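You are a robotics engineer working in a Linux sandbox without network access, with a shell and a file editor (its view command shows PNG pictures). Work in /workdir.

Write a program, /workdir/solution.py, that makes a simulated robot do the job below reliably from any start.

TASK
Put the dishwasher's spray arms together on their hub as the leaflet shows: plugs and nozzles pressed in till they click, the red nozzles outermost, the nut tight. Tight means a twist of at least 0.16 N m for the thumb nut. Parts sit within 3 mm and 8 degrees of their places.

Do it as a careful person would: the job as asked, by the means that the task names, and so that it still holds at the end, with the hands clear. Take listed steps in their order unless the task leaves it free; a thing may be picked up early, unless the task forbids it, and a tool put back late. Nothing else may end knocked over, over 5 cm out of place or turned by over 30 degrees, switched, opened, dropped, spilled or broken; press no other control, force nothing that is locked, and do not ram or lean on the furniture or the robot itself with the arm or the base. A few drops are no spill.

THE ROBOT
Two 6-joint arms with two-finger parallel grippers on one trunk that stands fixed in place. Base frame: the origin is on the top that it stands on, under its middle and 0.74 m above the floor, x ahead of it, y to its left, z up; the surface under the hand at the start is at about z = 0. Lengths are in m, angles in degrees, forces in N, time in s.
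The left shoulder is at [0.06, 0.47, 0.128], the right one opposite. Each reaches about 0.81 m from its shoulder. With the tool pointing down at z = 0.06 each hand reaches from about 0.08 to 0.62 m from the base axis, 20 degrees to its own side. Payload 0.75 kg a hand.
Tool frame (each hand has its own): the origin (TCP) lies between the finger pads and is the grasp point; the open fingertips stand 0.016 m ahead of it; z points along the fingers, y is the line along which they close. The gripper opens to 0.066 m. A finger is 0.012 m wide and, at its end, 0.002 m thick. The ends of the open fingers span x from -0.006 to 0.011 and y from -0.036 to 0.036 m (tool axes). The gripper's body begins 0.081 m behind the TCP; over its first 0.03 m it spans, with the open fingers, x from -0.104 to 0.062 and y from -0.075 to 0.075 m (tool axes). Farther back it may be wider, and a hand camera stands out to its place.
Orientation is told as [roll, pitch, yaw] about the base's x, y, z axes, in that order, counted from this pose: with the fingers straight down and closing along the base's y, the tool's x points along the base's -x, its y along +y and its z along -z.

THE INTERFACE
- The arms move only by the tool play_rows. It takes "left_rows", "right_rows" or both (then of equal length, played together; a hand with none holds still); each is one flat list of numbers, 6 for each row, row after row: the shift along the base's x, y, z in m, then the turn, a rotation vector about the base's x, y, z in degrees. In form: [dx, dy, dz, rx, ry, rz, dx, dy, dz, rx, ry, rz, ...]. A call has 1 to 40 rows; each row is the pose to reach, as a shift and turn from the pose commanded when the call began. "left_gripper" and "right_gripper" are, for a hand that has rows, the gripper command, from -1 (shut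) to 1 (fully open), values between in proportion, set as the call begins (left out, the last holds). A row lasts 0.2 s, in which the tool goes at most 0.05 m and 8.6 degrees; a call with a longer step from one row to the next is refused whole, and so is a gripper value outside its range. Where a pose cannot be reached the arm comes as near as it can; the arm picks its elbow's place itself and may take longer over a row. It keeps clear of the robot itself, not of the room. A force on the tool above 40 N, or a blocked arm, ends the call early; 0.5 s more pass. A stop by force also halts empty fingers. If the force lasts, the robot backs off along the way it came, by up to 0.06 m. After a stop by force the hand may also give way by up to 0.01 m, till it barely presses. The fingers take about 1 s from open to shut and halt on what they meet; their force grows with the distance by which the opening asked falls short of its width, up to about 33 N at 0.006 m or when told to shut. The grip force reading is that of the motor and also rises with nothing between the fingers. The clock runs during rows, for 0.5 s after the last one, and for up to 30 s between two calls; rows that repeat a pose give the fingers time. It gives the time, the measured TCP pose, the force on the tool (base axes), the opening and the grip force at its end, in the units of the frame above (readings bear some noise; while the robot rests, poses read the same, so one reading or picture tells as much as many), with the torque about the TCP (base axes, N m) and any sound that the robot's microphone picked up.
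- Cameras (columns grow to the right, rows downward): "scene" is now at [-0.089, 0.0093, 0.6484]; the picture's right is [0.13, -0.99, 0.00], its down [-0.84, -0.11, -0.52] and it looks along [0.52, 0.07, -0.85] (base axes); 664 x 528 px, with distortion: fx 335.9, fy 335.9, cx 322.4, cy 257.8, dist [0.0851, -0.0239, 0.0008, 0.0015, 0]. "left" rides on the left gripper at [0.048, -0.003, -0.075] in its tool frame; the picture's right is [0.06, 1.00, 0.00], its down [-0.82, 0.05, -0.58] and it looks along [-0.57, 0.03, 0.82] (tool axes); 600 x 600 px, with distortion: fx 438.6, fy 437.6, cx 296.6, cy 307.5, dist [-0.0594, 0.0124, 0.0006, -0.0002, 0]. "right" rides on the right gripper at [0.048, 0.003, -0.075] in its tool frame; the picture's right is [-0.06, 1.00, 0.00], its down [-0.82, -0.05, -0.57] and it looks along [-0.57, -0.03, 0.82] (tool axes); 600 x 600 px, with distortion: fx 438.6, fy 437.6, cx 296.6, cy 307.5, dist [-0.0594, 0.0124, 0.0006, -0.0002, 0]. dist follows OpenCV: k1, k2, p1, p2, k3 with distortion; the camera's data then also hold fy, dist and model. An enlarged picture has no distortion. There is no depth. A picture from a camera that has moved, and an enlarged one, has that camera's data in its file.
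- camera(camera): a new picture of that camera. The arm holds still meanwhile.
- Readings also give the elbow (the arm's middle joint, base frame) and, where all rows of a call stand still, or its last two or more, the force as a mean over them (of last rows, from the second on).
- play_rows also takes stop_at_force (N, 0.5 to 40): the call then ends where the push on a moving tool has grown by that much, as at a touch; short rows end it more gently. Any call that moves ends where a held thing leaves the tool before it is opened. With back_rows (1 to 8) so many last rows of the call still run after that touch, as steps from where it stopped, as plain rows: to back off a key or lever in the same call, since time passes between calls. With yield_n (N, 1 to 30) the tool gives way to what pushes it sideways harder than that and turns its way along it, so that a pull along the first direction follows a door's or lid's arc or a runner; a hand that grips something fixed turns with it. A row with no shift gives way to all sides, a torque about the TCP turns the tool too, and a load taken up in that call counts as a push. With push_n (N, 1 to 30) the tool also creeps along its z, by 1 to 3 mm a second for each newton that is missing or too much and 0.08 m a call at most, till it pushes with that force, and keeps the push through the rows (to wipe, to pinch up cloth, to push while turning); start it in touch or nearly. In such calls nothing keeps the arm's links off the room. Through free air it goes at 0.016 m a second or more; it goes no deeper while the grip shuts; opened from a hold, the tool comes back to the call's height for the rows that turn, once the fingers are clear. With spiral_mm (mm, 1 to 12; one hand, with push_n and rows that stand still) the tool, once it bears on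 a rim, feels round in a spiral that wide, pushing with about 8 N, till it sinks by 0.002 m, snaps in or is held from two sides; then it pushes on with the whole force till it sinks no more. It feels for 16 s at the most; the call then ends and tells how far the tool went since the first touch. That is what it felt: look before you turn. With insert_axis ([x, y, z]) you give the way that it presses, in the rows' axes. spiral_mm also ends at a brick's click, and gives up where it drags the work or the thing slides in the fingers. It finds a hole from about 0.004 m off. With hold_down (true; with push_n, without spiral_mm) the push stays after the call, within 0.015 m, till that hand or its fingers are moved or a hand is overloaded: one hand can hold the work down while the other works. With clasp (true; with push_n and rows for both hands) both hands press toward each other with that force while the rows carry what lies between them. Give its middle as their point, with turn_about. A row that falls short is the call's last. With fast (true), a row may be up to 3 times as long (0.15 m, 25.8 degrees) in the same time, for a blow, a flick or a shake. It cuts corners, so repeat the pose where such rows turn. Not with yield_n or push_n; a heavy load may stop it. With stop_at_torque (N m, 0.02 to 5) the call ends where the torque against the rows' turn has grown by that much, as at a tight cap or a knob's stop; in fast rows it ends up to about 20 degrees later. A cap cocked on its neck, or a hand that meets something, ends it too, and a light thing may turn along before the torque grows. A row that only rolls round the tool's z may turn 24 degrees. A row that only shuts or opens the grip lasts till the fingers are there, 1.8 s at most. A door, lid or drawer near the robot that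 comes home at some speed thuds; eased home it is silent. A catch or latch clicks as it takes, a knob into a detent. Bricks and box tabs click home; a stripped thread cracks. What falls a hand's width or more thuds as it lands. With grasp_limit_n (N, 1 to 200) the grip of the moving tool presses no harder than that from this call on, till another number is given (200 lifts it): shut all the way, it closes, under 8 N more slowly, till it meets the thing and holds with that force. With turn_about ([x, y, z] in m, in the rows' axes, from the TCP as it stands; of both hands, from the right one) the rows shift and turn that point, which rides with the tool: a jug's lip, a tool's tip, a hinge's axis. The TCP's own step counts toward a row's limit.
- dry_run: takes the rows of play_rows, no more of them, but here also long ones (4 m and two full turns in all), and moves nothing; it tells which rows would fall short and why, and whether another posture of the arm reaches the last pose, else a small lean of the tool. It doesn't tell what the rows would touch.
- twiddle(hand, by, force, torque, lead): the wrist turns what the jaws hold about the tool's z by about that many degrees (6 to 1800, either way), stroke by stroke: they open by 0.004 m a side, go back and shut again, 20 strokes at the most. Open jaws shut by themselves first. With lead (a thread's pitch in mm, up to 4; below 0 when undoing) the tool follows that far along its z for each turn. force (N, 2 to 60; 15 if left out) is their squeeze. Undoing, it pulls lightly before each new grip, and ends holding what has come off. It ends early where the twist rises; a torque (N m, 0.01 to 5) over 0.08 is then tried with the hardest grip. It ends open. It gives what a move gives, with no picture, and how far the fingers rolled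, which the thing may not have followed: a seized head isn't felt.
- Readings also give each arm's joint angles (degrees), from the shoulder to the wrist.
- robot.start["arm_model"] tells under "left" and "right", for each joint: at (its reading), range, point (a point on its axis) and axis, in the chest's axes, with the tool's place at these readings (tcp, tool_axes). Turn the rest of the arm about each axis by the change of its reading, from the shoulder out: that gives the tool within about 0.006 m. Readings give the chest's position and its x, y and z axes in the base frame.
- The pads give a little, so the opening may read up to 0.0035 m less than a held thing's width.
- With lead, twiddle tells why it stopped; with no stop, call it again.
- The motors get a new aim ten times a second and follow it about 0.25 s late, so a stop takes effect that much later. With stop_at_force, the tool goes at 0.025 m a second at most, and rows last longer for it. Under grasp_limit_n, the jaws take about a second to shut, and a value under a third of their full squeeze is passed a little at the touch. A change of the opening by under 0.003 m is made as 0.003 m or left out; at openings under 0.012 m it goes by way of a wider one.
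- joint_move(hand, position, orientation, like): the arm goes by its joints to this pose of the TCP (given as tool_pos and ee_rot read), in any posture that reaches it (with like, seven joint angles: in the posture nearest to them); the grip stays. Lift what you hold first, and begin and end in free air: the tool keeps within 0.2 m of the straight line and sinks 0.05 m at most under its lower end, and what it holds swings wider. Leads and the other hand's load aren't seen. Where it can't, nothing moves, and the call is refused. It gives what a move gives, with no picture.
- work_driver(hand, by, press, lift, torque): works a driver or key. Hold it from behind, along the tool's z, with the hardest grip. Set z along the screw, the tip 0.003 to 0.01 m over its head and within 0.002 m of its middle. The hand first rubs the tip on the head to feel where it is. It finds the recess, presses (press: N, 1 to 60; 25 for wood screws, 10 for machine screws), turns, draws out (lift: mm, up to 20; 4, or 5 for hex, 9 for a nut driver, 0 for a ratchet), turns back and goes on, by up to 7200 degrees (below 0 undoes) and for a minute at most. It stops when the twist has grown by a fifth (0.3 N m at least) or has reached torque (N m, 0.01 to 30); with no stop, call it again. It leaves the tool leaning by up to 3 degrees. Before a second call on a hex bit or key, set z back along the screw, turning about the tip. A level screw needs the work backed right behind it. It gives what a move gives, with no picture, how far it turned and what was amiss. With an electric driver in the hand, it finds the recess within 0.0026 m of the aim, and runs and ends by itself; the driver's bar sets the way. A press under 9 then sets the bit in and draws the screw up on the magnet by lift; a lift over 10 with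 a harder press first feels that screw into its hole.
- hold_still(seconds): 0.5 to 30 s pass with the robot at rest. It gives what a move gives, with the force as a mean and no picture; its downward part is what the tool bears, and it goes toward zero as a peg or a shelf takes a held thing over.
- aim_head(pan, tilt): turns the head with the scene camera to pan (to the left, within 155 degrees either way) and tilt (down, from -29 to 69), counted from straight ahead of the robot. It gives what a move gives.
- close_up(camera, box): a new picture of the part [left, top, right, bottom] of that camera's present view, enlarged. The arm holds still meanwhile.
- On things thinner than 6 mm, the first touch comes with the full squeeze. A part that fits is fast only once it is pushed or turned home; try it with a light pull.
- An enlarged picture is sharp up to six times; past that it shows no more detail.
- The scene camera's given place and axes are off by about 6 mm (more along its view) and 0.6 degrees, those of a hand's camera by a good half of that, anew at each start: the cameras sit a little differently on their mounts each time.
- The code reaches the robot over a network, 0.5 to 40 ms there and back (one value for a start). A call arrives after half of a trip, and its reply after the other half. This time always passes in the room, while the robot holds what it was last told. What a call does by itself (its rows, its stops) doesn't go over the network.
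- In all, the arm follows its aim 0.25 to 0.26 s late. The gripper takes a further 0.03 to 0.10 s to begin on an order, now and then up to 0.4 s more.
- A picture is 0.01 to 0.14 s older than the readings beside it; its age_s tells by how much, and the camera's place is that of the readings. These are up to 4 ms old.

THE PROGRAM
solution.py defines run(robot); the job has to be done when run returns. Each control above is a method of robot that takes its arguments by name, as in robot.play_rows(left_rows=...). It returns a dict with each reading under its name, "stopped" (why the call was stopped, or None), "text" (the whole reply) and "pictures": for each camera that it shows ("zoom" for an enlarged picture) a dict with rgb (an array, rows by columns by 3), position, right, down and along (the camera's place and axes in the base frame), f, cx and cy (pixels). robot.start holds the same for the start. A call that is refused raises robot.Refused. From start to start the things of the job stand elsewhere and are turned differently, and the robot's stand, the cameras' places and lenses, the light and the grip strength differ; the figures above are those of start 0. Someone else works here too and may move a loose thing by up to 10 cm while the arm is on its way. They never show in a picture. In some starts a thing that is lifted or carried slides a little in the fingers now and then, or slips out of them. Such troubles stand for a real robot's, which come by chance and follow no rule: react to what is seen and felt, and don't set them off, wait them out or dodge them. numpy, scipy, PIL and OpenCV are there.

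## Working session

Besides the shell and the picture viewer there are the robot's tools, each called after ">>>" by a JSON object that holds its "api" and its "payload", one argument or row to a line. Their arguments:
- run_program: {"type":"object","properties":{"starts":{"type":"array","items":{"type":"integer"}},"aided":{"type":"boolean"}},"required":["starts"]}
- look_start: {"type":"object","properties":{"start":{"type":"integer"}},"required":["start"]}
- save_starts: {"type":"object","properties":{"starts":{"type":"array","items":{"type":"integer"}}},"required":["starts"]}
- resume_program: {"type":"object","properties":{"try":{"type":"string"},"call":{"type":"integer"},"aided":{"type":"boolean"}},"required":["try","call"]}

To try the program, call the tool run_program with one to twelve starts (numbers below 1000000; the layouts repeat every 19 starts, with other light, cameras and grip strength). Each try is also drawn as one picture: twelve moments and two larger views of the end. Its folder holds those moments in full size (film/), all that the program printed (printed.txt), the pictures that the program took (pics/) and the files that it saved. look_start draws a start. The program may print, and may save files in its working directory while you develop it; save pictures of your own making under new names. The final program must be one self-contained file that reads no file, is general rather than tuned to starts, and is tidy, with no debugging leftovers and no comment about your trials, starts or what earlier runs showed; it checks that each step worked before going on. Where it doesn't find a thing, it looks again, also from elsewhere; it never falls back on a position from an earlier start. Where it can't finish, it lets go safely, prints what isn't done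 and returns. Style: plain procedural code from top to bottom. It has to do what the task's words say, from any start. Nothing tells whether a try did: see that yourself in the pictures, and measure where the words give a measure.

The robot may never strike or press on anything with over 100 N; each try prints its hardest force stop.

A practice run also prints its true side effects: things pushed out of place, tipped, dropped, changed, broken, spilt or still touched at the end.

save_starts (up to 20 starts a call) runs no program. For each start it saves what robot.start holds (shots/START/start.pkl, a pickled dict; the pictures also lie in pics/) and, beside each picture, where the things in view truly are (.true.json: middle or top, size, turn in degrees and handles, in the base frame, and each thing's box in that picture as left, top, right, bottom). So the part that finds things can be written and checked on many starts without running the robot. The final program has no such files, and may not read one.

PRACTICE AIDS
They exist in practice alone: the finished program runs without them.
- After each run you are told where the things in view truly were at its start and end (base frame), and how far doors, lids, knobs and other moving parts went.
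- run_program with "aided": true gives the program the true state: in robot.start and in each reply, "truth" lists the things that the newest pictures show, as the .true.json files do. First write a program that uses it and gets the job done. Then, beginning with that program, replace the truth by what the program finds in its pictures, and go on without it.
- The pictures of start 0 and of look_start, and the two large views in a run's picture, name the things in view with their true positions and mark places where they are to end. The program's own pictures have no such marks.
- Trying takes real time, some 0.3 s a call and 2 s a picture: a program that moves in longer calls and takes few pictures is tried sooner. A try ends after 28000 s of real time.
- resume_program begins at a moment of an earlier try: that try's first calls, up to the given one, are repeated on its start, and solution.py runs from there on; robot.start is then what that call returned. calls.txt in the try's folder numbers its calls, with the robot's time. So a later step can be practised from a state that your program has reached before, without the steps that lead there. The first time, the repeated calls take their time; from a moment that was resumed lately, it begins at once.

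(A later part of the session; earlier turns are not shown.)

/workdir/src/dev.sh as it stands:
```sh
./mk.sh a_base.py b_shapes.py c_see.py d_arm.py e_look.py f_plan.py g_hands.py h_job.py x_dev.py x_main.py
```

```bash
cd /workdir; cat src/g_hands.py
```

```text
# ---------------------------------------------------------------- picking and placing

SLIDES = [(x, 0, z, 0, angle, 0) for angle in (0, 12, -12) for z in (0, 4, -4) for x in (0, 4, -4)]


def check_grip(arm):
    thing = arm["held"]
    if thing and abs(arm["width"] - arm["closed_on"]) > 4:
        arm["held"] = None
        raise Trouble(f"the {thing['kind']} slipped out of the fingers")


def look(arm):
    """A picture from a hand. What the hand holds may have slid, so it is measured in that picture."""
    view, thing = past_fingers(photo(arm), arm), arm["held"]
    if thing:
        check_grip(arm)
        tool, best = tool_at(arm), dict(share=0.0)
        thing["T"] = tool @ arm["hold"]
        own_view = view_for(view, thing)
        for slide in SLIDES:
            match = fit(own_view, thing["shape"], tool @ nudge(slide) @ arm["hold"], [2] * 6, (12, 8, 5, 3, 2))
            best = match if match["share"] > best["share"] + 0.03 else best
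            if best["share"] > 0.7:
                break
        if best["share"] < 0.5:
            raise Trouble(f"the {thing['kind']} cannot be made out between the fingers")
        note("hold", change_of(inv(tool) @ best["T"] @ inv(arm["hold"])), best["share"], best["count"], slide)
        thing["T"], arm["hold"] = best["T"], inv(tool) @ best["T"]
    return view


def spot(view, thing, window=15):
    """Find a resting thing in a hand's picture near where it was."""
    match = sight(view, thing, window, [5, 5, 1, 0.5, 0.5, 3])
    note("spot", thing["kind"], (match.get("T", thing["T"]) - thing["T"])[:3, 3], change_of(match.get("T", thing["T"]) @ inv(thing["T"]))[3:], match["share"], match.get("count"))
    if match["share"] < 0.55 or match["count"] < 30:
        raise Trouble(f"the {thing['kind']} is not where it was")
    shift_thing(thing, match["T"])


def follow(view, thing):
    """Keep track of a thing that was just seen and may now be mostly hidden."""
    match = fit(view_for(view, thing), thing["shape"], thing["T"], [1.5, 1.5, 2, 0.6, 0.6, 2], (20, 12, 8, 5, 3, 2))
    note("follow", thing["kind"], (match["T"] - thing["T"])[:3, 3], change_of(match["T"] @ inv(thing["T"]))[3:], match["share"], match["count"])
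    if match["share"] > 0.6:
        shift_thing(thing, match["T"])


def dipped(arm, q, depth, point):
    """The joints with the shoulder alone turned, so far that this point of the tool sinks by depth."""
    return q - np.eye(6)[1] * depth / jacobian(arm, q, point)[2, 1]


def miss_of(arm, goal, point, gap=0):
    """How far to the side and above its goal a point of the tool gets by sinking through the gap."""
    above = (apply(tool_at(arm), point) - apply(goal, point))[2]
    q = dipped(arm, arm["q"], above * (gap > 0), point)
    return norm((apply(tool_at(arm, q), point) - apply(goal, point))[:2]), above - gap


def settle(arm, goal, within, point=TIP, gap=0):
    """Move until the readings put this point of the tool at its goal, or in line with it a gap above."""
    hover = tool_at(arm, dipped(arm, joints_for(arm, goal), -gap, point))
    for attempt in range(10):
        move(arm, hover, stride=10, point=point)
        aside, above = miss_of(arm, goal, point, gap)
        if aside < within + 0.04 * attempt and abs(above) < 1 + 0.25 * gap + 0.1 * attempt:
            break
    note("settle", attempt, aside, above)


def backed_off(T, distance):
    """A grip's pose drawn back, halfway between its own line and the steepest way that its fingers allow."""
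    way = np.array([0, 0, 1]) - T[2, 1] * T[:3, 1] - T[:3, 2]
    return pose(distance * way / norm(way)) @ T


def relax(arm):
    """Stop pushing, without moving."""
    drive(arm, [arm["q"]] * 2, touching=True)


def take(arm, thing, grip):
    """Pick a thing up with this grip, looking at it twice on the way down."""
    hold = inv(grip) @ thing["T"]
    width, opening = widths_of(thing)
    make_room_for(arm)
    travel(arm, backed_off(grip, 60), opening=min(opening + 25, FULL_OPENING))
    spot(look(arm), thing, 25)
    move(arm, backed_off(thing["T"] @ inv(hold), 24), stride=25)
    spot(look(arm), thing, 8)
    grip = thing["T"] @ inv(hold)
    move(arm, backed_off(grip, 16), opening=opening)
    settle(arm, grip, 1)
    set_fingers(arm, 0)
    note("width", arm["width"], width, apply(inv(grip) @ tool_at(arm), TIP) - TIP)
    if not -4.5 < arm["width"] - width < 2:
        set_fingers(arm, opening)
        raise Trouble(f"the fingers did not close on the {thing['kind']}")
    hold = inv(tool_at(arm)) @ thing["T"]
    hold[1, 3] -= apply(hold, [0, 0, thing["shape"]["grip"]])[1]
    arm.update(held=thing, hold=hold, closed_on=arm["width"])
    thing.update({"hand": arm["name"], "came from": thing["T"]})
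    move(arm, raised(tool_at(arm), 30), stride=10)
    check_grip(arm)


def let_go(arm):
    thing = arm["held"]
    thing["T"], arm["held"] = tool_at(arm) @ arm["hold"], None
    relax(arm)
    set_fingers(arm, widths_of(thing)[1])


def bear_down(arm, path, push):
    """Follow a path of joint angles and bear down at its end with this force."""
    forces = [0] * len(path) + [push / 3, 2 * push / 3, push, push]
    return drive(arm, path + [path[-1]] * 4, push=np.outer(forces, [0, 0, -1]), touching=True)


def dip(arm, depth, push, point=TIP):
    """Sink by the shoulder alone, so that friction keeps the other joints where they were lined up."""
    depths = np.linspace(0, depth, int(depth / 2.5) + 2)[1:]
    return bear_down(arm, [dipped(arm, arm["q"], depth, point) for depth in depths], push)


def press(arm):
    """Push straight down, harder and harder until something clicks, and ease off again."""
    start = tool_at(arm)
    for push in range(8, 33, 4):
        q = joints_for(arm, raised(start, max((tool_at(arm) - start)[2, 3], -12)))
        reply = drive(arm, [q] * 4, push=np.outer(push + np.array([-3, -1.5, 0, 0]), [0, 0, -1]), touching=True)
        note("press", push, apply(tool_at(arm), TIP) - apply(start, TIP), reply[arm["name"] + "_contact_force"], arm["width"])
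        if job["clicked"]:
            break
    drive(arm, [q] * 4, push=np.outer(push * np.array([0.6, 0.3, 0, 0]), [0, 0, -1]), touching=True)


def foot_of(arm):
    """Where in the tool the held part's origin is."""
    return arm["hold"][:3, 3]


def choose_goal(arm, goals):
    cost, goal = best_goal(arm, arm["held"], arm["hold"], goals)
    if cost >= NO_ROOM:
        raise Trouble(f"there is no way to put the {arm['held']['kind']} in place as it is held")
    return goal


def set_down(arm, rests):
    """Put the held part down in one of these ways."""
    goal = choose_goal(arm, rests)
    travel(arm, raised(goal, 20) @ inv(arm["hold"]))
    with suppress(Trouble):
        look(arm)
    if arm["held"]:
        settle(arm, goal @ inv(arm["hold"]), 1.5, gap=4)
        dip(arm, 6, 1.5)
        thing = arm["held"]
        let_go(arm)
        thing["T"] = pose((thing["T"] - goal)[:3, 3] * [1, 1, 0]) @ goal
        move(arm, backed_off(tool_at(arm), 30), stride=10)


def fetch(thing):
    """Pick a part up so that it can be put on its seat. One that lies awkwardly is first put down another way."""
    for _ in range(3):
        for arm in sorted(arms.values(), key=lambda arm: arm["name"] != thing["hand"]):
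            cost, grip = best_grip(arm, thing, goals_for(thing))
            note("grip", thing["kind"], arm["name"], cost, None if grip is None else (180 - tilt_of(grip), joints_for(arm, grip)))
            if grip is not None:
                take(arm, thing, grip)
                return arm
        arm = arms[thing["hand"]]
        rests = [] if "boss" in thing["shape"] else rests_for(arm, thing)
        note("rests", np.array([rest[1] for rest in rests[::24]]))
        grip = best_grip(arm, thing, rests)[1] if rests else None
        if grip is None:
            break
        take(arm, thing, grip)
        set_down(arm, rests)
    raise Trouble(f"there is no way to take the {thing['kind']} as it lies")


def entry_of(thing):
    return thing["shape"].get("entry", SPINDLE_TOP - thing["seat"][2, 3])


def height_over_seat(thing):
    return (inv(seat_of(thing)) @ thing["T"])[2, 3]


def peeking(arm, T, target, way):
    """The pose shifted on the level until the camera sees the target this way (in the tool's axes)."""
    eye, ray = apply(T, arm["mount"][:3, 3]), T[:3, :3] @ way
    return pose(target - eye - ray * (target - eye)[2] / ray[2]) @ T


def line_up(arm):
    """Look past the held part at its seat, then bring it in line with that, just short of the entry."""
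    thing, hub = arm["held"], the("hub")
    base, entry, hides_base = the(thing["goes on"]), entry_of(thing), "boss" in thing["shape"]
    thing["seat"] = inv(base["T"]) @ choose_goal(arm, goals_for(thing))

    def tool_over_seat(height):
        return raised(seat_of(thing), entry + height) @ inv(arm["hold"])

    ways = [(-0.3, 0.5, 1), (-0.3, -0.5, 1)] if hides_base else [(-0.2, 0, 1), (-0.3, 0, 1)]
    peeks = [peeking(arm, tool_over_seat(26), apply(tool_over_seat(0), foot_of(arm)), way) for way in ways]
    points = surroundings(base["T"][:3, 3], thing)
    travel(arm, min(peeks, key=lambda T: pose_cost(arm, T, points, 0, 0) // 2))
    view = look(arm)
    spot(view, hub if thing["kind"] == "nut" else base)
    if thing["kind"] == "nut":
        spot(view, base)
        thing["seat"][:2, 3] = apply(inv(base["T"]) @ hub["T"], [0, 0, SPINDLE_TOP])[:2]
        note("nut seat", thing["seat"][:3, 3])
    move(arm, tool_over_seat(20 if hides_base else 12), stride=15)
    for attempt in range(7):
        settle(arm, tool_over_seat(0), 1 if hides_base else 0.5, foot_of(arm), 4)
        view = look(arm)
        if not hides_base:
            follow(view, base)
        aside, above = miss_of(arm, tool_over_seat(0), foot_of(arm), 4)
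        note("lined up", aside, above)
        if aside < (1.4 if hides_base else 0.8) + 0.1 * attempt and abs(above) < 3:
            return
    raise Trouble(f"the {thing['kind']} could not be lined up")


def inspect(arm, thing, find_base=spot):
    """Look at a part that was let go on its base; gives how high it stands over its seat."""
    view, shape = look(arm), thing["shape"].get("head", thing["shape"])
    find_base(view, thing["base"])
    view, seat = view_for(view, thing), seat_of(thing)
    matches = [fit(view, shape, raised(seat, height), [0.7, 0.7, 2, 2, 2, 3]) for height in range(0, 10, 3)]
    best = max(matches, key=lambda match: match["share"])
    note("inspect", thing["kind"], change_of(inv(seat) @ best["T"]), best["share"], best["count"])
    if best["share"] < 0.5 or tilt_of(inv(seat) @ best["T"]) > 8:
        raise Trouble(f"the {thing['kind']} is not on its seat")
    thing["T"] = best["T"]
    return height_over_seat(thing)
```

```bash
cd /workdir; cat src/h_job.py src/x_dev.py src/x_main.py; cat dev.sh; cat src/ed.py
```

```text
# ---------------------------------------------------------------- the job

TRIES = 8
STROKE = 160
SNUG, TIGHT = 0.09, 0.25


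def place_for_hub(hub):
    """The nearest place to slide the hub to where both hands work on it with ease."""
    here = hub["T"][:3, 3]
    points = surroundings(here, *[thing for thing in things if thing["base"] or thing is hub])
    points = points[points[:, 2] < 40, :2]
    least = min(norm(points - here[:2], axis=1).min() - 1, 85)
    best = (np.inf, here)
    for place in [here * [1, 1, 0], *grid((250, -160), (340, 100), 10)]:
        way = np.linspace(here[:2], place[:2], 8)
        reach = {name: norm(place[:2] - arm["shoulder"][:2]) for name, arm in arms.items()}
        cost = max(reach["right"] - 485, 0) + max(reach["left"] - 560, 0) + 0.15 * norm(place - here)
        if cost < best[0] and norm(points - way[:, None], axis=2).min() > least:
            best = (cost, place)
    return best[1]


def spindle_grips(arm, hub, way):
    """Grips low on the bare spindle, each with its cost for dragging the hub this way."""
    low = max([49] + [thing["T"][2, 3] + thing["shape"]["height"] for thing in things if thing["base"] is hub])
    points = surroundings(hub["T"][:3, 3] + way, hub)
    for yaw in range(0, 360, 15) if low < 112 else ():
        for lean in (15, 25, 35):
            T = tool_pose(hub["T"][:3, 3] + [0, 0, low + 14], yaw, lean) @ pose((0, 0, 6))
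            cost = sum(pose_cost(arm, pose(shift) @ T, points, 14, 40) for shift in (0 * way, way))
            yield cost + 8 * (1 - (T[:3, 1] @ way / norm(way)) ** 2), arm, T


def centre_hub():
    """If the hub stands awkwardly, take it by its spindle and drag it to a better place."""
    hub = the("hub")
    place = place_for_hub(hub)
    way = (place - hub["T"][:3, 3]) * [1, 1, 0]
    free = [arm for arm in arms.values() if arm["calibrated"] and not arm["held"] and norm(way) > 15]
    options = [option for arm in free for option in spindle_grips(arm, hub, way) if option[0] < 2 * NO_ROOM]
    if not options:
        return
    _, arm, grip = min(options, key=lambda option: option[0])
    hold = inv(grip) @ hub["T"]
    make_room_for(arm)
    travel(arm, raised(grip, 175 - apply(grip, TIP)[2]), opening=FULL_OPENING)
    spot(look(arm), hub, 20)
    move(arm, hub["T"] @ inv(hold), stride=25, opening=40)
    set_fingers(arm, 0)
    note("spindle", arm["name"], arm["width"], way)
    if not 9 < arm["width"] < 17:
        raise Trouble("the fingers did not close on the spindle")
    goal, hold, drag = tool_at(arm), inv(tool_at(arm)) @ hub["T"], np.zeros(3)
    for _ in range(8):
        way = (place - (tool_at(arm) @ hold)[:3, 3]) * [1, 1, 0]
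        if norm(way) < 8:
            break
        step = way * min(0.8, 60 / norm(way))
        path = [joints_for(arm, T) for T in between(arm, goal, pose(step) @ goal, 6)]
        drags = np.linspace(drag, 3 * way / norm(way), len(path))
        drive(arm, path, push=drags, touching=True)
        goal, drag = pose(step) @ goal, drags[-1]
    relax(arm)
    shift_thing(hub, pose(((tool_at(arm) @ hold) - hub["T"])[:3, 3] * [1, 1, 0]) @ hub["T"])
    set_fingers(arm, FULL_OPENING)
    move(arm, raised(tool_at(arm), TRAVEL_HEIGHT - apply(tool_at(arm), TIP)[2]))
    spot(look(arm), hub, 20)


def start_in(arm):
    """Press the held part into its hole or start it on the spindle, and see that it has not caught on a rim."""
    thing = arm["held"]
    catches_at = thing["shape"].get("entry", SPINDLE_STEP - thing["seat"][2, 3])
    for _ in range(4):
        line_up(arm)
        hover, job["clicked"] = tool_at(arm), False
        dip(arm, height_over_seat(thing) - catches_at + 4, 0, foot_of(arm))
        dip(arm, 4 if "entry" in thing["shape"] else 8, 3, foot_of(arm))
        if "head" in thing["shape"]:
            press(arm)
        view = look(arm)
        if "boss" not in thing["shape"]:
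            follow(view, the(thing["goes on"]))
        note("started", (inv(seat_of(thing)) @ thing["T"])[:3, 3], catches_at)
        if job["clicked"] or height_over_seat(thing) < catches_at - (4 if "entry" in thing["shape"] else 7):
            return
        move(arm, raised(hover, 6), stride=8)
    raise Trouble(f"the {thing['kind']} does not go onto its seat")


def slide_down(arm):
    """Lower the held part along the spindle to its seat, in stages that show if it hangs."""
    thing = arm["held"]
    goal = seat_of(thing) @ inv(arm["hold"])
    for stage in (*range(int(height_over_seat(thing)) - 22, 5, -22), 0):
        path = [joints_for(arm, T) for T in between(arm, tool_at(arm), raised(goal, stage), 10)]
        bear_down(arm, path, 3) if stage == 0 else drive(arm, path, touching=True)
        check_grip(arm)
        note("stage", stage, (tool_at(arm) - goal)[:3, 3])
        if (tool_at(arm) - goal)[2, 3] > stage + 7:
            raise Trouble(f"the {thing['kind']} hangs on the spindle")


def check_seat(arm, thing):
    travel(arm, viewpoint(arm, middle_of(thing), 20, 0, 0, 15), opening=FULL_OPENING)
    if abs(inspect(arm, thing)) > 4:
        raise Trouble(f"the {thing['kind']} is not down on its seat")


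def press_home(arm, thing):
    """Check a plug or nozzle. If it has not clicked home yet, press on its head with the shut fingers."""
    def head():
        return pose(apply(thing["T"], [0, 0, thing["shape"]["height"]]))

    points = surroundings(middle_of(thing), thing)
    ways = [tool_pose((0, 0, 0), yaw, lean) @ pose((-4 * np.sign(lean), 0, 0)) for yaw in range(0, 360, 15) for lean in (0, 12, 24)]
    way = min(ways, key=lambda way: pose_cost(arm, head() @ way, points, 0, 0) + seat_cost(thing, head(), way))
    travel(arm, raised(head() @ way, 25), opening=40)
    if inspect(arm, thing) < 2.5 and job["clicked"]:
        return
    move(arm, raised(head() @ way, 12), opening=0)
    settle(arm, head() @ way, 0.7, gap=4)
    job["clicked"] = False
    dip(arm, 5, 3)
    press(arm)
    move(arm, raised(head() @ way, 25), stride=15, opening=40)
    if inspect(arm, thing) > (2.5 if job["clicked"] else 1.2):
        raise Trouble(f"the {thing['kind']} did not click home")


def tighten(arm, nut):
    """Screw the nut down stroke by stroke: quickly while it is far from its seat, then feeling for the twist."""
    def upright_over_nut():
        T = pose(nut["T"][:3, 3] + [0, 0, 4.5 + TIP[2]], DOWN)
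        return T @ pose(axes=turn(z=joints_for(arm, T)[5] - arm["q"][5]))

    travel(arm, raised(upright_over_nut(), 35), opening=46)
    inspect(arm, nut)
    move(arm, raised(upright_over_nut(), 10), stride=15)
    free, twist, snug_steps = [], 0, 0
    for _ in range(14):
        roll(arm, arm["q"][5] - STROKE)
        left = inspect(arm, nut, follow)
        settle(arm, upright_over_nut(), 0.7, np.zeros(3))
        set_fingers(arm, 0)
        if not 29 < arm["width"] < 36:
            raise Trouble("the fingers did not close on the nut")
        dip(arm, 0.5, 2)
        while arm["q"][5] > 2 - STROKE and twist < TIGHT and snug_steps < 12:
            felt = roll(arm, min(3 if twist > SNUG else 12 if left < 3.5 else 110, arm["q"][5] + STROKE))
            free += [felt] if len(free) < 5 else []
            twist = felt - min(np.median(free), 0.15)
            snug_steps = snug_steps + 1 if twist > SNUG else 0
            if twist > 0.06 or left > 3.5: note("twist", arm["q"][5], felt, twist, arm["width"])
        set_fingers(arm, 46)
        if twist >= TIGHT or snug_steps >= 12:
            break
    move(arm, raised(tool_at(arm), 35), stride=12)
    if inspect(arm, nut) > 2.5 or twist < 0.2:
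        raise Trouble("the nut is not tight")


def fit_part(thing):
    """Take a part from wherever it is now to the end of its step in the leaflet."""
    arm = arms[thing["hand"]]
    if thing["T"] is None:
        hunt(thing)
    if thing["T"] is None:
        thing.update(base=the(thing["goes on"]), T=seat_of(thing))
    if not thing["base"]:
        arm = arm if arm["held"] else fetch(thing)
        make_room_for(arm)
        start_in(arm)
        if "entry" not in thing["shape"]:
            slide_down(arm)
        let_go(arm)
        thing["base"] = the(thing["goes on"])
        move(arm, backed_off(tool_at(arm), 25), stride=12)
    make_room_for(arm)
    finish = tighten if thing["kind"] == "nut" else press_home if "head" in thing["shape"] else check_seat
    finish(arm, thing)
    thing["done"], job["clicked"] = True, False


def calibrate_next_arm():
    arm = min((arm for arm in arms.values() if not arm["calibrated"]),
              key=lambda arm: norm(arm["shoulder"] - the("hub")["T"][:3, 3]))
    make_room_for(arm)
    calibrate(arm)


def clear_hands(afresh):
    """After trouble, open empty fingers and draw both hands back. To start the step afresh,
    also put down what they hold and stop trusting that its part is on its seat."""
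    for arm in arms.values():
        with suppress(Trouble):
            check_grip(arm)
        if not arm["held"] and arm["width"] < 55:
            set_fingers(arm, arm["width"] + 10)
        if arm["aim"] is None:
            take_command(arm)
        park(arm)
    for arm in arms.values():
        if arm["held"] and afresh:
            set_down(arm, rests_for(arm, arm["held"]))
            park(arm)
    for thing in things:
        if thing["base"] and not thing["done"]:
            thing.update(T=seat_of(thing), base=None if afresh else thing["base"])


def persist(step, *arguments):
    """Do a step. When it goes wrong, clear the hands, look over the table anew and try again."""
    for attempt in range(TRIES):
        try:
            if attempt or "fixtures" not in job:
                clear_hands(afresh=attempt % 2 == 0)
                survey()
            if the("hub")["T"] is None:
                hunt(the("hub"))
            if the("hub")["T"] is None:
                raise Trouble("the hub is nowhere to be seen")
            centre_hub()
            return step(*arguments)
        except Trouble as trouble:
            print(f"Trying again, as {trouble}.")
            checkpoint("trouble")
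    raise Trouble("the tries are used up")


def set_up(robot):
    job.clear()
    job.update(robot=robot, clicked=False)
    arms.update({name: set_up_arm(name, robot.start) for name in ("left", "right")})
    take_readings(robot.start)
    things[:] = [{"kind": kind, "shape": SHAPES[kind], "hand": SHAPES[kind]["zone"], "goes on": base,
                  "seat": pose((x, 0, z)), "T": None, "base": None, "done": base is None, "doubt": 8}
                 for kind, base, x, z in [("hub", None, 0, 0), *LEAFLET]]
    robot.aim_head(pan=0, tilt=56)


def run(robot):
    set_up(robot)
    try:
        while not all(arm["calibrated"] for arm in arms.values()):
            persist(calibrate_next_arm)
            checkpoint("calibrated")
        for thing in things:
            if not thing["done"]:
                persist(fit_part, thing)
                checkpoint(thing["kind"])
    except Trouble as trouble:
        print(f"Giving up: {trouble}.")
    for _ in range(3):
        with suppress(Trouble):
            clear_hands(afresh=True)
            break
    undone = [thing["kind"] for thing in things if not thing["done"]]
    print("Not fitted: " + ", ".join(undone) if undone else "The spray arms are put together.")


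# ---- development only
import pickle, time, os
np.set_printoptions(precision=2, suppress=True, linewidth=200)
NOTES = [None]
def note(*a):
    print('   ', *([f'[{job["robot"].n}]'] if NOTES[0] else []), *[round(x, 2) if isinstance(x, float) else x for x in a], file=NOTES[0], flush=True)
def dump_state():
    idx = lambda t: None if t is None else [k for k, o in enumerate(things) if o is t][0]
    return pickle.dumps(({n: dict(a, held=idx(a['held'])) for n, a in arms.items()}, [{k: idx(v) if k == 'base' else v for k, v in t.items() if k != 'shape'} for t in things], {k: v for k, v in job.items() if k != 'robot'}))
def load_state(b):
    A, T, J = pickle.loads(b); things[:] = [dict(t, shape=SHAPES[t['kind']]) for t in T]; job.update(J)
    for t in things: t['base'] = None if t.get('base') is None else things[t['base']]
    arms.update({n: dict(a, held=None if a['held'] is None else things[a['held']]) for n, a in A.items()})
class Spy:
    def __init__(s, robot):
        s.r = robot; s.start = robot.start; s.Refused = robot.Refused; s.n = 0; s.t0 = time.time(); s.t = robot.start.get('t'); s.truth = robot.start.get('truth'); s.log = []
    def __getattr__(s, name):
        def call(**kw):
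            r = getattr(s.r, name)(**kw); s.n += 1; s.t = r.get('t', s.t)
            if r.get('truth'): s.truth = r['truth']
            d = {k: v for k, v in r.items() if k != 'pictures'}
            if r.get('pictures'):
                d['pictures'] = {}
                for c, p in r['pictures'].items():
                    d['pictures'][c] = {k: v for k, v in p.items() if k != 'rgb'}
                    cv2.imwrite(f'c{s.n:04d}.png', p['rgb'][:, :, ::-1], [cv2.IMWRITE_PNG_COMPRESSION, 1])
            s.log.append(dict(n=s.n, call=name, kw=kw, reply=d, tag=job.get('tag'), state=dump_state() if r.get('pictures') else None))
            if r.get('stopped'): print(f'  [{s.n}] STOP', r['stopped'])
            snd = [l for l in r.get('text', '').split('\n') if 'sound' in l.lower() or 'heard' in l.lower()]
            if snd: note(snd)
            return r
        return call
    def save(s):
        st = {k: v for k, v in s.start.items() if k != 'pictures'}; st['pictures'] = {c: {k: v for k, v in p.items() if k != 'rgb'} for c, p in s.start.get('pictures', {}).items()}
        pickle.dump((st, s.log), open('log.pkl', 'wb'))
        print('calls', s.n, 'sim', s.t, 'real', round(time.time() - s.t0))

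def checkpoint(name):
    r = job['robot']; job['t'] = r.t; job['n'] = r.n + job.get('n0', 0); open(f'cp_{job["n"]:04d}.pkl', 'wb').write(dump_state()); note(f'== {name}: call {job["n"]} t {r.t}')
def restore(robot):
    """on a resumed try, load the checkpoint whose joint readings match"""
    import glob
    if robot.start['t'] < 1: return None
    for f in sorted(glob.glob('/workdir/runs/*/cp_*.pkl'), key=os.path.getmtime, reverse=True):
        A = pickle.load(open(f, 'rb'))[0]
        if all(np.abs(inverse(a, read_pose(robot.start, n)) - a['q']).max() < 0.25 for n, a in A.items()) and abs(pickle.load(open(f, 'rb'))[2].get('t', -9) - robot.start['t']) < 3:
            load_state(open(f, 'rb').read()); the('nut').update({'goes on': 'narrow arm'} | ({} if the('nut')['base'] else {'seat': pose((0, 0, 25))})); job['robot'] = robot; job['n0'] = job['n']; print('restored', f); return os.path.basename(f)[3:-4]
    raise Exception('no checkpoint')
_run, _set_up, _print = run, set_up, print
def set_up(robot):
    if not restore(robot): _set_up(robot)
def print(*a, **k):
    _print(*a, **k)
    if not k: _print(*a, file=NOTES[0], flush=True)
def run(robot):
    robot = Spy(robot); NOTES[0] = open('notes.txt', 'w')
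    try: _run(robot)
    finally: robot.save()
def edit(f, *pairs):
    s=open(f).read()
    for a,b in pairs:
        assert s.count(a)==1,(f,a,s.count(a))
        s=s.replace(a,b)
    open(f,'w').write(s)
def cut(f,a,b,new):
    s=open(f).read(); i=s.index(a); j=s.index(b,i) if b else len(s)
    open(f,'w').write(s[:i]+new+s[j:])cat: dev.sh: No such file or directory
```

```bash
cd /workdir; ls src dev runs; cat src/dev.sh; cat src/v.py src/crop.py src/lib.py src/mkcp.py; ls runs/024_start13 | head -30; cat runs/025_start13/notes.txt | head -150
```

```text
dev:
base0.py
d_arm_old.py
e1.py
e2.py
e3.py
e4.py
e5.py
kin0.py
mk.sh
mont.py
plot.py
t1.py
t2.py
t3.py
t4.py
t5.pkl
t5.py
t6.py
t7.py
t8.py
t9.py
vis0.py

runs:
002_start6
003_start6
004_start6
005_start6
006_start1
007_start1
008_start0
009_start0
010_start0
010_start12
010_start14
010_start8
011_start0
012_start0
012_start13
012_start6
013_start0
013_start8
014_start0
014_start13
014_start6
015_start6
016_start0
016_start8
017_start0
017_start8
018_start8
019_start8
020_start8
021_start8
022_start8
023_start0
023_start13
023_start14
023_start18
023_start4
023_start9
024_start13
025_start13

src:
a_base.py
b_shapes.py
c_see.py
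crop.py
d_arm.py
dev.sh
e_look.py
ed.py
f_plan.py
g_hands.py
h_job.py
hubfit.py
lib.py
mk.sh
mkcp.py
nutcrop.py
old
t1.py
t10.py
t10b.py
t11.py
t12.py
t13.py
t14.py
t15.py
t16.py
t17.py
t2.py
t3.py
t4.py
t5.py
t6.py
t7.py
t8.py
t9.py
v.py
x_collect.py
x_collect2.py
x_dev.py
x_e1.py
x_e2.py
x_e3.py
x_main.py
./mk.sh a_base.py b_shapes.py c_see.py d_arm.py e_look.py f_plan.py g_hands.py h_job.py x_dev.py x_main.py
"""v.py run n [n...]: pictures with the known things drawn in"""
import sys; sys.path.insert(0,'/workdir/src')
from lib import *
use('a_base.py','b_shapes.py','c_see.py','d_arm.py','e_look.py','f_plan.py','g_hands.py','h_job.py','x_dev.py')
ims=[]; plain='-p' in sys.argv
for a in sys.argv[1:]:
    if a=='-p': continue
    if 'start' in a: st,L=load(a); P=[l for l in L if l['state']]; n0=L[0]['n']; continue
    l=P[int(a)] if int(a)<0 else [l for l in P if l['n']>=int(a)][0]; load_state(l['state']); p=picture(l); c=l['kw']['camera']
    if c=='scene': v=make_view(p,camera_pose(p)); items=[(t['shape'],t['T']) for t in known_things()]
    else:
        arm=arms[c]; v=make_view(p,camera_at(arm,arm['q']))
        if arm['held']: arm['held']['T']=tool_at(arm)@arm['hold']
        items=[(t['shape'],t['T']) for t in known_things() if norm(middle_of(t)-tool_at(arm)[:3,3])<330 and apply(inv(v['T']),middle_of(t))[2]>20]
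    im=overlay(v,[] if plain else items); cv2.putText(im,f"{l['n']}",(4,20),0,0.6,(0,255,255),1); ims.append(im)
mont(ims,min(3,len(ims)),600)
"""crop.py run n ... : enlarged middle of hand pictures"""
import sys; sys.path.insert(0,'/workdir/src')
from lib import *
import cv2, numpy as np
ims=[]
for a in sys.argv[1:]:
    if 'start' in a: st,L=load(a); P=[l for l in L if l['state']]; continue
    l=[l for l in P if l['n']>=int(a)][0]; im=cv2.imread(l['file'])[130:330,210:410]
    im=cv2.resize(im,(400,400),interpolation=cv2.INTER_CUBIC); cv2.putText(im,f"{l['n']}",(4,20),0,0.6,(0,255,255),1); ims.append(im)
mont(ims,min(4,len(ims)),400)
import glob,pickle,sys,os
def use(*files):
    g=sys._getframe(1).f_globals; globals()['G']=g
    for f in files: exec(compile(open('/workdir/src/'+f).read(),f,'exec'),g)
def load(run):
    d=glob.glob(f'/workdir/runs/{run}')[0]; st,L=pickle.load(open(d+'/log.pkl','rb'))
    for l in L: l['file']=f"{d}/c{l['n']:04d}.png"
    return st,L
def picture(l):
    import cv2
    p=dict(list(l['reply']['pictures'].values())[0]); p['rgb']=cv2.imread(l['file'])[:,:,::-1].copy(); return p
sys.path.append('/workdir/dev')
from mont import mont
def overlay(view,items,scale=1,crop=None):
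    import cv2,numpy as np
    g=G
    im=cv2.resize(view['rgb'][:,:,::-1],None,fx=scale,fy=scale,interpolation=cv2.INTER_CUBIC); allu=[]
    for it in items:
        P,U,N=g['outline'](view,*it); ok=g['sample'](view['free'],U)>0
        if not ok.any(): continue
        o,s=g['edges_across'](view,U[ok],N[ok],2); good=((s>0)&(abs(o)<1.2)).any(1); allu.append(U[ok])
        for u,k in zip(U[ok],good): cv2.circle(im,tuple(int(v) for v in np.round(((u+.5)*scale-.5)*16)),16,(0,255,0) if k else (255,0,255),-1,cv2.LINE_AA,4)
    if crop and allu:
        u=np.vstack(allu)*scale; c=(u.min(0)+u.max(0))/2; h=(u.max(0)-u.min(0)).max()/2*crop
        im=im[int(max(0,c[1]-h)):int(c[1]+h),int(max(0,c[0]-h)):int(c[0]+h)]
    return im
NAME={'spray arm hub':'hub','bearing ring':'ring','wide wash arm':'wide arm','spacer bush':'spacer','narrow rinse arm':'narrow arm','flush plug':'plug','white nozzle':'white nozzle','red nozzle':'red nozzle','thumb nut':'nut'}
def fit_dims(build,d,sig,V,spread,rounds=(6,4,3,2,2,2),minshare=0.45):
    import numpy as np
    from scipy.spatial import cKDTree
    g=G; d=np.array(d,float)+1e-3; d0=d.copy(); n=len(d); V=[[v,T] for v,T in V]
    for reach in rounds:
        sh=build(d); shs=[build(d+1e-3*e) for e in np.eye(n)]; H=np.diag(1/np.square(sig)); b=H@(d0-d); shares=[]
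        for it in V:
            v=it[0]; f=g['fit'](v,sh,it[1],spread,reaches=(reach+2,reach,2)); T=it[1]=f['T']; shares.append(f['share'])
            if f['share']<minshare: continue
            P,U,N=g['outline'](v,sh,T); ok=g['sample'](v['free'],U)>0; P,U,N=P[ok],U[ok],N[ok]; J=[]
            for s in shs:
                P2,U2,_=g['outline'](v,s,T); dist,j=cKDTree(P2).query(P); J.append(((U2[j]-U)*N).sum(1)/1e-3*(dist<0.01))
            for e in np.eye(6): J.append(((g['project'](v,g['apply'](T@g['nudge'](e*1e-3),P))-U)*N).sum(1)/1e-3)
            J=np.array(J).T; o,s=g['edges_across'](v,U,N,reach); w=max(reach/2.5,.7); votes=s*np.exp(-.5*(o/w)**2); k=votes.argmax(1); r=np.arange(len(k))
            W=J.T*votes[r,k]; A=W@J; A[n:,n:]+=np.diag(1/np.square(spread)); c=W@o[r,k]; K=A[:n,n:]@np.linalg.inv(A[n:,n:])
            H=H+A[:n,:n]-K@A[n:,:n]; b=b+c[:n]-K@c[n:]
        d=d+np.linalg.solve(H,b)*1.3; print(d,'share',np.mean(shares).round(2))
    print('sd',np.sqrt(np.diag(np.linalg.inv(H))))
    return d,V
def tracks(run):
    """(name, commanded joint path, q before, q after, log entry) for each play_rows call"""
    import numpy as np
    from scipy.spatial.transform import Rotation
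    g=G; st,L=load(run); A=pickle.loads([l for l in L if l['state']][0]['state'])[0]; aim={}; out=[]; prev=st
    for l in L:
        r=l['reply']
        if l['call']=='joint_move': aim[l['kw']['hand']]=g['pose'](1000*np.array(l['kw']['position']),Rotation.from_euler('xyz',l['kw']['orientation'],degrees=True).as_matrix()@g['DOWN'])
        if l['call']=='play_rows':
            for n in A:
                if n+'_rows' in l['kw']:
                    R=np.reshape(l['kw'][n+'_rows'],(-1,6)); Ts=[aim[n]]+[g['pose'](aim[n][:3,3]+1000*x[:3],g['turn'](*x[3:])@aim[n][:3,:3]) for x in R]
                    out.append((n,np.array([g['inverse'](A[n],T) for T in Ts]),g['inverse'](A[n],g['read_pose'](prev,n)),g['inverse'](A[n],g['read_pose'](r,n)),l,A[n]))
                    aim[n]=g['read_pose'](r,n) if r['stopped'] else Ts[-1]
        if 'left_tool_pos' in r: prev=r
    return out
"""mkcp.py run n name: a checkpoint from the state at picture n; resume at the printed call"""
import sys,pickle
run,n,name=sys.argv[1],int(sys.argv[2]),sys.argv[3]
st,L=pickle.load(open(f'/workdir/runs/{run}/log.pkl','rb'))
l=[l for l in L if l['n']>=n and l['state']][0]; p=[x for x in L if x['n']<l['n'] and 'left_tool_pos' in x['reply']][-1]
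A,T,J=pickle.loads(l['state']); J['t']=p['reply']['t']; J['n']=p['n']+J.get('n0',0)
pickle.dump((A,T,J),open(f'/workdir/runs/{run}/cp_{name}.pkl','wb')); print('picture',l['n'],'resume at',J['n'],'t',J['t'])
c0003.png
c0005.png
c0011.png
c0014.png
c0017.png
c0022.png
c0025.png
c0037.png
c0048.png
c0057.png
c0066.png
c0102.png
c0137.png
c0169.png
c0171.png
c0173.png
c0179.png
c0182.png
c0185.png
c0190.png
c0204.png
c0206.png
c0208.png
c0214.png
c0218.png
c0221.png
c0224.png
c0229.png
c0231.png
c0235.png
restored /workdir/runs/024_start13/cp_0418.pkl
    [0] grip white nozzle right 0.14 (np.float64(0.0), array([-54.97,   7.15, 121.19,   0.46,  52.15,   4.96]))
    [2] spot white nozzle [ 0.04 -0.13  1.5 ] [ 0.17 -0.2  -0.  ] 0.94 74
    [4] spot white nozzle [ 0.04 -0.16  0.3 ] [ 0.14 -0.16  0.  ] 0.96 76
    [6] settle 0 0.61 -0.34
    [7] width 15.7 16.94 [-0.79  0.42  0.36]
    [10] hold [-0.27 -0.01  0.59 -0.51  0.32 -0.  ] 0.98 54 (0, 0, 0, 0, 0, 0)
    [10] spot narrow arm [0.12 0.11 0.71] [-0.96  1.09 -0.14] 0.91 155
    [13] settle 1 0.09 -0.71
    [14] hold [ 0.07  0.01 -0.14  0.05  0.19 -0.  ] 0.98 54 (0, 0, 0, 0, 0, 0)
    [14] follow narrow arm [ 0.29 -0.03 -0.8 ] [-0.82  0.25 -0.15] 0.89 123
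    [14] lined up 0.37 0.02
    [17] press 8 [-0.02  0.02 -0.1 ] [2.7, 4.2, 9.2] 15.7
    [18] press 12 [-0.2 -0.2 -1.2] [-0.4, 0.0, 7.9] 15.7
    [19] press 16 [-0.2   0.14 -3.29] [-2.0, -4.4, 14.6] 15.7
    [20] press 20 [-0.53 -0.41 -3.41] [4.1, 6.8, 18.4] 15.7
    [21] ['heard: snap']
    [21] press 24 [-0.54 -0.62 -7.85] [-0.9, -1.3, 21.9] 15.7
    [23] hold [-0.01 -0.04 -0.45 -0.05 -1.48  0.02] 0.9 47 (0, 0, 0, 0, 0, 0)
    [23] follow narrow arm [ 0.56 -0.18  0.12] [-0.1  -0.02  1.03] 0.9 97
    [23] started [0.09 0.16 1.17] 10.1
    [28] spot narrow arm [ 0.11  0.08 -0.33] [-0.2  -0.09  0.18] 0.92 150
    [28] inspect white nozzle [-0.12 -0.1   1.45  1.42  0.67  0.  ] 0.91 73
    [28] == white nozzle: call 446 t 682.2
    [28] grip white nozzle right 0.29 (np.float64(0.0), array([-22.52,   8.22, 119.68,   0.46,  52.59,   7.39]))
    [30] spot white nozzle [0.45 0.5  2.47] [ 0.31 -0.21  0.  ] 0.87 69
    [32] spot white nozzle [ 0.3  -0.22 -0.04] [-0.15 -0.45 -0.  ] 0.97 77
    [34] settle 0 0.23 -0.44
    [35] width 15.7 16.94 [-0.16  0.26  0.35]
    [38] hold [-0.36  0.12  0.49  0.17  0.61 -0.  ] 0.98 54 (0, 0, 0, 0, 0, 0)
    [38] spot narrow arm [-0.81 -0.49  0.71] [-0.22 -0.07  0.28] 0.83 131
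    [44] settle 4 0.51 -0.49
    [45] hold [-0.02 -0.    0.08 -0.04 -0.31  0.  ] 0.95 52 (0, 0, 0, 0, 0, 0)
    [45] follow narrow arm [0.12 0.1  0.37] [ 1.08 -0.82 -0.39] 0.93 114
    [45] lined up 0.61 -0.88
    [48] press 8 [-0.24 -0.44  0.01] [0.7, 0.7, 5.5] 15.7
    [49] press 12 [-0.31 -0.8  -1.11] [-0.9, 0.0, 4.4] 15.7
    [50] press 16 [ 0.15 -0.16 -3.18] [-0.1, -1.8, 15.3] 15.7
    [51] press 20 [-0.29 -0.72 -3.12] [-0.8, -1.5, 14.0] 15.7
    [52] ['heard: snap']
    [52] press 24 [-0.2  -0.73 -8.08] [-1.0, -6.2, 19.0] 15.7
    [54] hold [ 0.11  0.06 -0.74  0.5  -0.52 -0.  ] 0.9 47 (0, 0, 0, 0, 0, 0)
    [54] follow narrow arm [-0.46  0.19  0.49] [0.25 0.05 0.43] 0.9 88
    [54] started [ 0.17 -0.33  0.78] 10.1
    [59] spot narrow arm [-0.08 -0.04 -0.54] [-0.35  0.21 -0.39] 0.93 157
    [59] inspect white nozzle [ 0.18 -0.51  1.19 -1.51  0.51 -0.  ] 0.88 70
    [59] == white nozzle: call 477 t 730.2
    [59] grip white nozzle right 0.07 (np.float64(0.0), array([-42.85,  -0.72, 131.58,   0.46,  49.63,   2.  ]))
    [61] spot white nozzle [ 0.53 -0.2   1.69] [ 0.1  -0.19  0.  ] 0.92 73
    [63] spot white nozzle [ 0.31 -0.07  0.15] [ 0.1  -0.32 -0.  ] 0.95 75
    [65] settle 0 0.33 -0.53
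    [66] width 15.7 16.94 [-0.39 -0.16  0.43]
    [69] hold [-0.28 -0.06  0.49 -0.9   0.4  -0.  ] 0.96 54 (0, 0, 0, 0, 0, 0)
    [69] spot narrow arm [ 1.13  0.59 -1.08] [-0.2  -0.02  0.03] 0.84 120
    [72] settle 1 0.38 -1.43
    [73] hold [ 0.03  0.03 -0.04  0.24 -0.03 -0.  ] 0.95 53 (0, 0, 0, 0, 0, 0)
    [73] follow narrow arm [-0.23  0.33 -0.37] [-0.15  0.09 -0.28] 0.88 87
    [73] lined up 0.5 -1.02
    [76] press 8 [ 0.23  0.34 -0.21] [3.1, 6.6, 11.8] 15.7
    [77] press 12 [ 0.33  0.42 -0.7 ] [-0.5, -2.2, 12.8] 15.7
    [78] press 16 [ 0.23  0.41 -0.7 ] [0.1, -1.7, 12.3] 15.7
    [79] press 20 [ 0.44  0.61 -2.3 ] [3.3, 4.6, 23.6] 15.7
    [80] press 24 [-0.22 -0.39 -3.8 ] [2.2, 3.3, 21.1] 15.7
    [81] press 28 [ -0.41  -0.33 -13.42] [0.6, -1.6, 19.4] 15.7
    [82] press 32 [ -0.59  -1.06 -14.38] [6.7, 7.6, 31.6] 15.7
Trying again, as the white nozzle cannot be made out between the fingers.
    [84] == trouble: call 502 t 768.5
    [89] survey hub 0.83 [255.57 -37.17   0.  ] 0.0
    [89] turn narrow arm -4.5 0.25
    [89] turn wide arm -3.0 0.25
    [89] survey red nozzle 1.26 [ 356.27 -262.27   21.25] 0.0
    [89] survey red nozzle 1.19 [ 238.11 -383.45   13.22] 90.0
    [89] survey white nozzle 1.26 [ 341.31 -182.99   21.25] 0.0
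    [91] hold [-0.36  1.15 -5.98  0.08 -2.43  0.03] 0.51 27 (-4, 0, -4, 0, -12, 0)
    [91] spot narrow arm [ 4.68 -0.08  0.54] [-0.49 -0.42 -0.29] 0.85 126
    [94] settle 1 0.21 -1.01
    [95] hold [ 1.34 -0.02 -1.92  0.48 -1.64  0.05] 0.51 26 (-4, 0, -4, 0, -12, 0)
    [95] follow narrow arm [ 0.18 -0.13  0.41] [-0.06  0.46 -0.02] 0.89 79
    [95] lined up 0.87 0.96
    [96] settle 0 0.28 1.34
    [97] hold [  2.01   0.03  -2.63  -1.24 -12.04  -0.2 ] 0.52 26 (-4, 0, -4, 0, -12, 0)
    [97] follow narrow arm [-0.19  0.23  0.01] [-0.41  0.08 -0.05] 0.91 82
    [97] lined up 2.6 3.46
    [98] settle 0 0.22 1.23
    [99] hold [ 0.77  0.07 -0.33 -0.29  9.11  0.03] 0.51 24 (-4, 0, -4, 0, -12, 0)
    [99] follow narrow arm [ 0.05 -0.14  1.47] [ 1.42 -0.11  0.1 ] 0.85 62
    [99] lined up 3.33 2.43
    [103] settle 3 0.25 -0.81
Trying again, as the white nozzle cannot be made out between the fingers.
    [104] == trouble: call 522 t 797.2
    [107] hold [-0.57 -1.33  1.18 -0.63 13.89 -0.07] 0.53 31 (-4, 0, -4, 0, -12, 0)
    [108] settle 0 0.36 0.8
    [117] survey hub 0.83 [255.57 -37.17   0.  ] 0.0
    [117] turn narrow arm 0.0 0.26
    [117] turn wide arm 0.0 0.25
    [117] survey red nozzle 1.27 [ 356.27 -262.27   21.25] 0.0
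    [117] survey red nozzle 1.18 [ 238.11 -383.45   13.22] 90.0
    [117] survey white nozzle 1.22 [ 341.31 -182.99   21.25] 0.0
    [117] survey white nozzle 1.15 [ 425.1  -284.72   13.22] 90.0
    [117] grip white nozzle right 2.07 (np.float64(11.999999999999972), array([ -42.5 ,   11.48,  115.99,   -9.23,   43.37, -141.03]))
    [119] spot white nozzle [ 3.44 -0.43  2.25] [-0.08 -0.13  0.  ] 0.91 71
    [121] spot white nozzle [ 0.34 -0.19  0.06] [-0.06  0.04 -0.  ] 0.96 75
    [125] settle 2 0.15 -0.92
    [126] width 15.7 16.94 [0.12 0.07 0.56]
    [129] hold [-0.06  0.23  0.51  0.65  0.11  0.14] 0.98 50 (0, 0, 0, 0, 0, 0)
    [129] spot narrow arm [ 4.86 -0.39  1.01] [ 0.18  0.32 -0.46] 0.78 128
    [133] settle 2 0.3 0.42
    [134] hold [-0.02  0.01  0.02  0.2  -0.02  0.04] 0.98 51 (0, 0, 0, 0, 0, 0)
    [134] follow narrow arm [ 0.03 -0.19  0.43] [-0.18 -0.1   0.33] 0.91 96
    [134] lined up 0.39 -0.3
    [137] press 8 [ 0.1 -0.  -0.1] [-1.7, -1.6, 4.1] 15.7
    [138] press 12 [ 0.8   1.16 -1.84] [1.4, 3.6, 9.6] 15.7
    [139] press 16 [ 0.82  1.48 -4.05] [0.2, 1.7, 14.9] 15.7
    [140] press 20 [ 1.37  1.74 -5.28] [-0.6, -0.8, 18.0] 15.7
    [141] ['heard: snap']
    [141] press 24 [ 2.1   2.19 -9.86] [-2.3, -3.4, 22.2] 15.5
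    [143] hold [ 0.19 -0.09 -0.58 -0.68 -0.16 -0.15] 0.98 42 (0, 0, 0, 0, 0, 0)
    [143] follow narrow arm [-0.18 -0.21 -0.34] [0.54 0.66 0.06] 0.92 67
    [143] started [-0.12  0.02  1.09] 10.1
    [148] spot narrow arm [0.75 0.19 0.09] [ 0.22 -0.31  0.65] 0.74 91
    [148] inspect white nozzle [ 1.01  0.73  3.14  1.58  0.67 -0.  ] 0.91 72
    [150] settle 0 0.12 0.98
    [152] press 8 [-0.37 -0.99 -2.68] [-2.4, -3.2, 1.5] 0.0
    [153] press 12 [-0.29 -0.81 -3.61] [1.7, 2.7, 8.9] 0.0
    [154] press 16 [ 0.08 -0.35 -4.29] [-0.6, -0.3, 17.5] 0.0
    [155] press 20 [-0.48 -0.85 -4.42] [0.1, 0.8, 16.1] 0.0
    [156] press 24 [-0.04 -0.82 -5.  ] [-5.4, -8.1, 22.0] 0.0
    [157] press 28 [ 0.78  0.28 -5.5 ] [-0.2, -2.3, 29.6] 0.0
    [158] press 32 [-0.16 -0.87 -6.  ] [5.1, 8.9, 33.2] 0.0
    [161] spot narrow arm [-0.27 -0.06  0.47] [-0.03  0.24  0.05] 0.77 98
    [161] inspect white nozzle [ 0.8   0.58  2.23  0.92  1.47 -0.  ] 0.94 75
Trying again, as the white nozzle did not click home.
    [161] == trouble: call 579 t 901.6
    [167] survey hub 0.84 [255.57 -37.17   0.  ] 0.0
    [167] turn narrow arm 0.0 0.26
    [167] turn wide arm 1.5 0.26
    [167] survey red nozzle 1.27 [ 356.27 -262.27   21.25] 0.0
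    [167] survey red nozzle 1.19 [ 238.11 -383.45   13.22] 90.0
    [167] survey white nozzle 1.16 [ 425.1  -284.72   13.22] 90.0
    [169] spot narrow arm [ 4.79 -0.46  1.16] [-0.45  0.21 -0.44] 0.83 119
    [169] inspect white nozzle [-0.01  0.22  0.93  0.12  0.94 -0.  ] 0.87 69
    [173] settle 2 0.73 -0.22
    [175] press 8 [ 0.09 -0.1  -0.5 ] [-2.1, -3.5, 4.6] 0.0
    [176] press 12 [ 0.12 -0.02 -1.2 ] [-1.4, -0.7, 9.7] 0.0
    [177] press 16 [ 0.34  0.   -1.61] [1.5, 0.7, 16.1] 0.0
    [178] press 20 [ 0.51  0.53 -1.88] [-3.5, -3.6, 20.1] 0.0
    [179] press 24 [-0.29 -0.72 -2.02] [3.4, 6.1, 23.4] 0.0
    [180] press 28 [-0.03 -0.62 -2.5 ] [-1.9, -2.3, 27.5] 0.0
    [181] press 32 [ 0.76  0.12 -2.61] [1.8, 1.9, 31.8] 0.0
    [184] spot narrow arm [-0.02  0.1  -0.01] [-0.06  0.02 -0.73] 0.91 119
```

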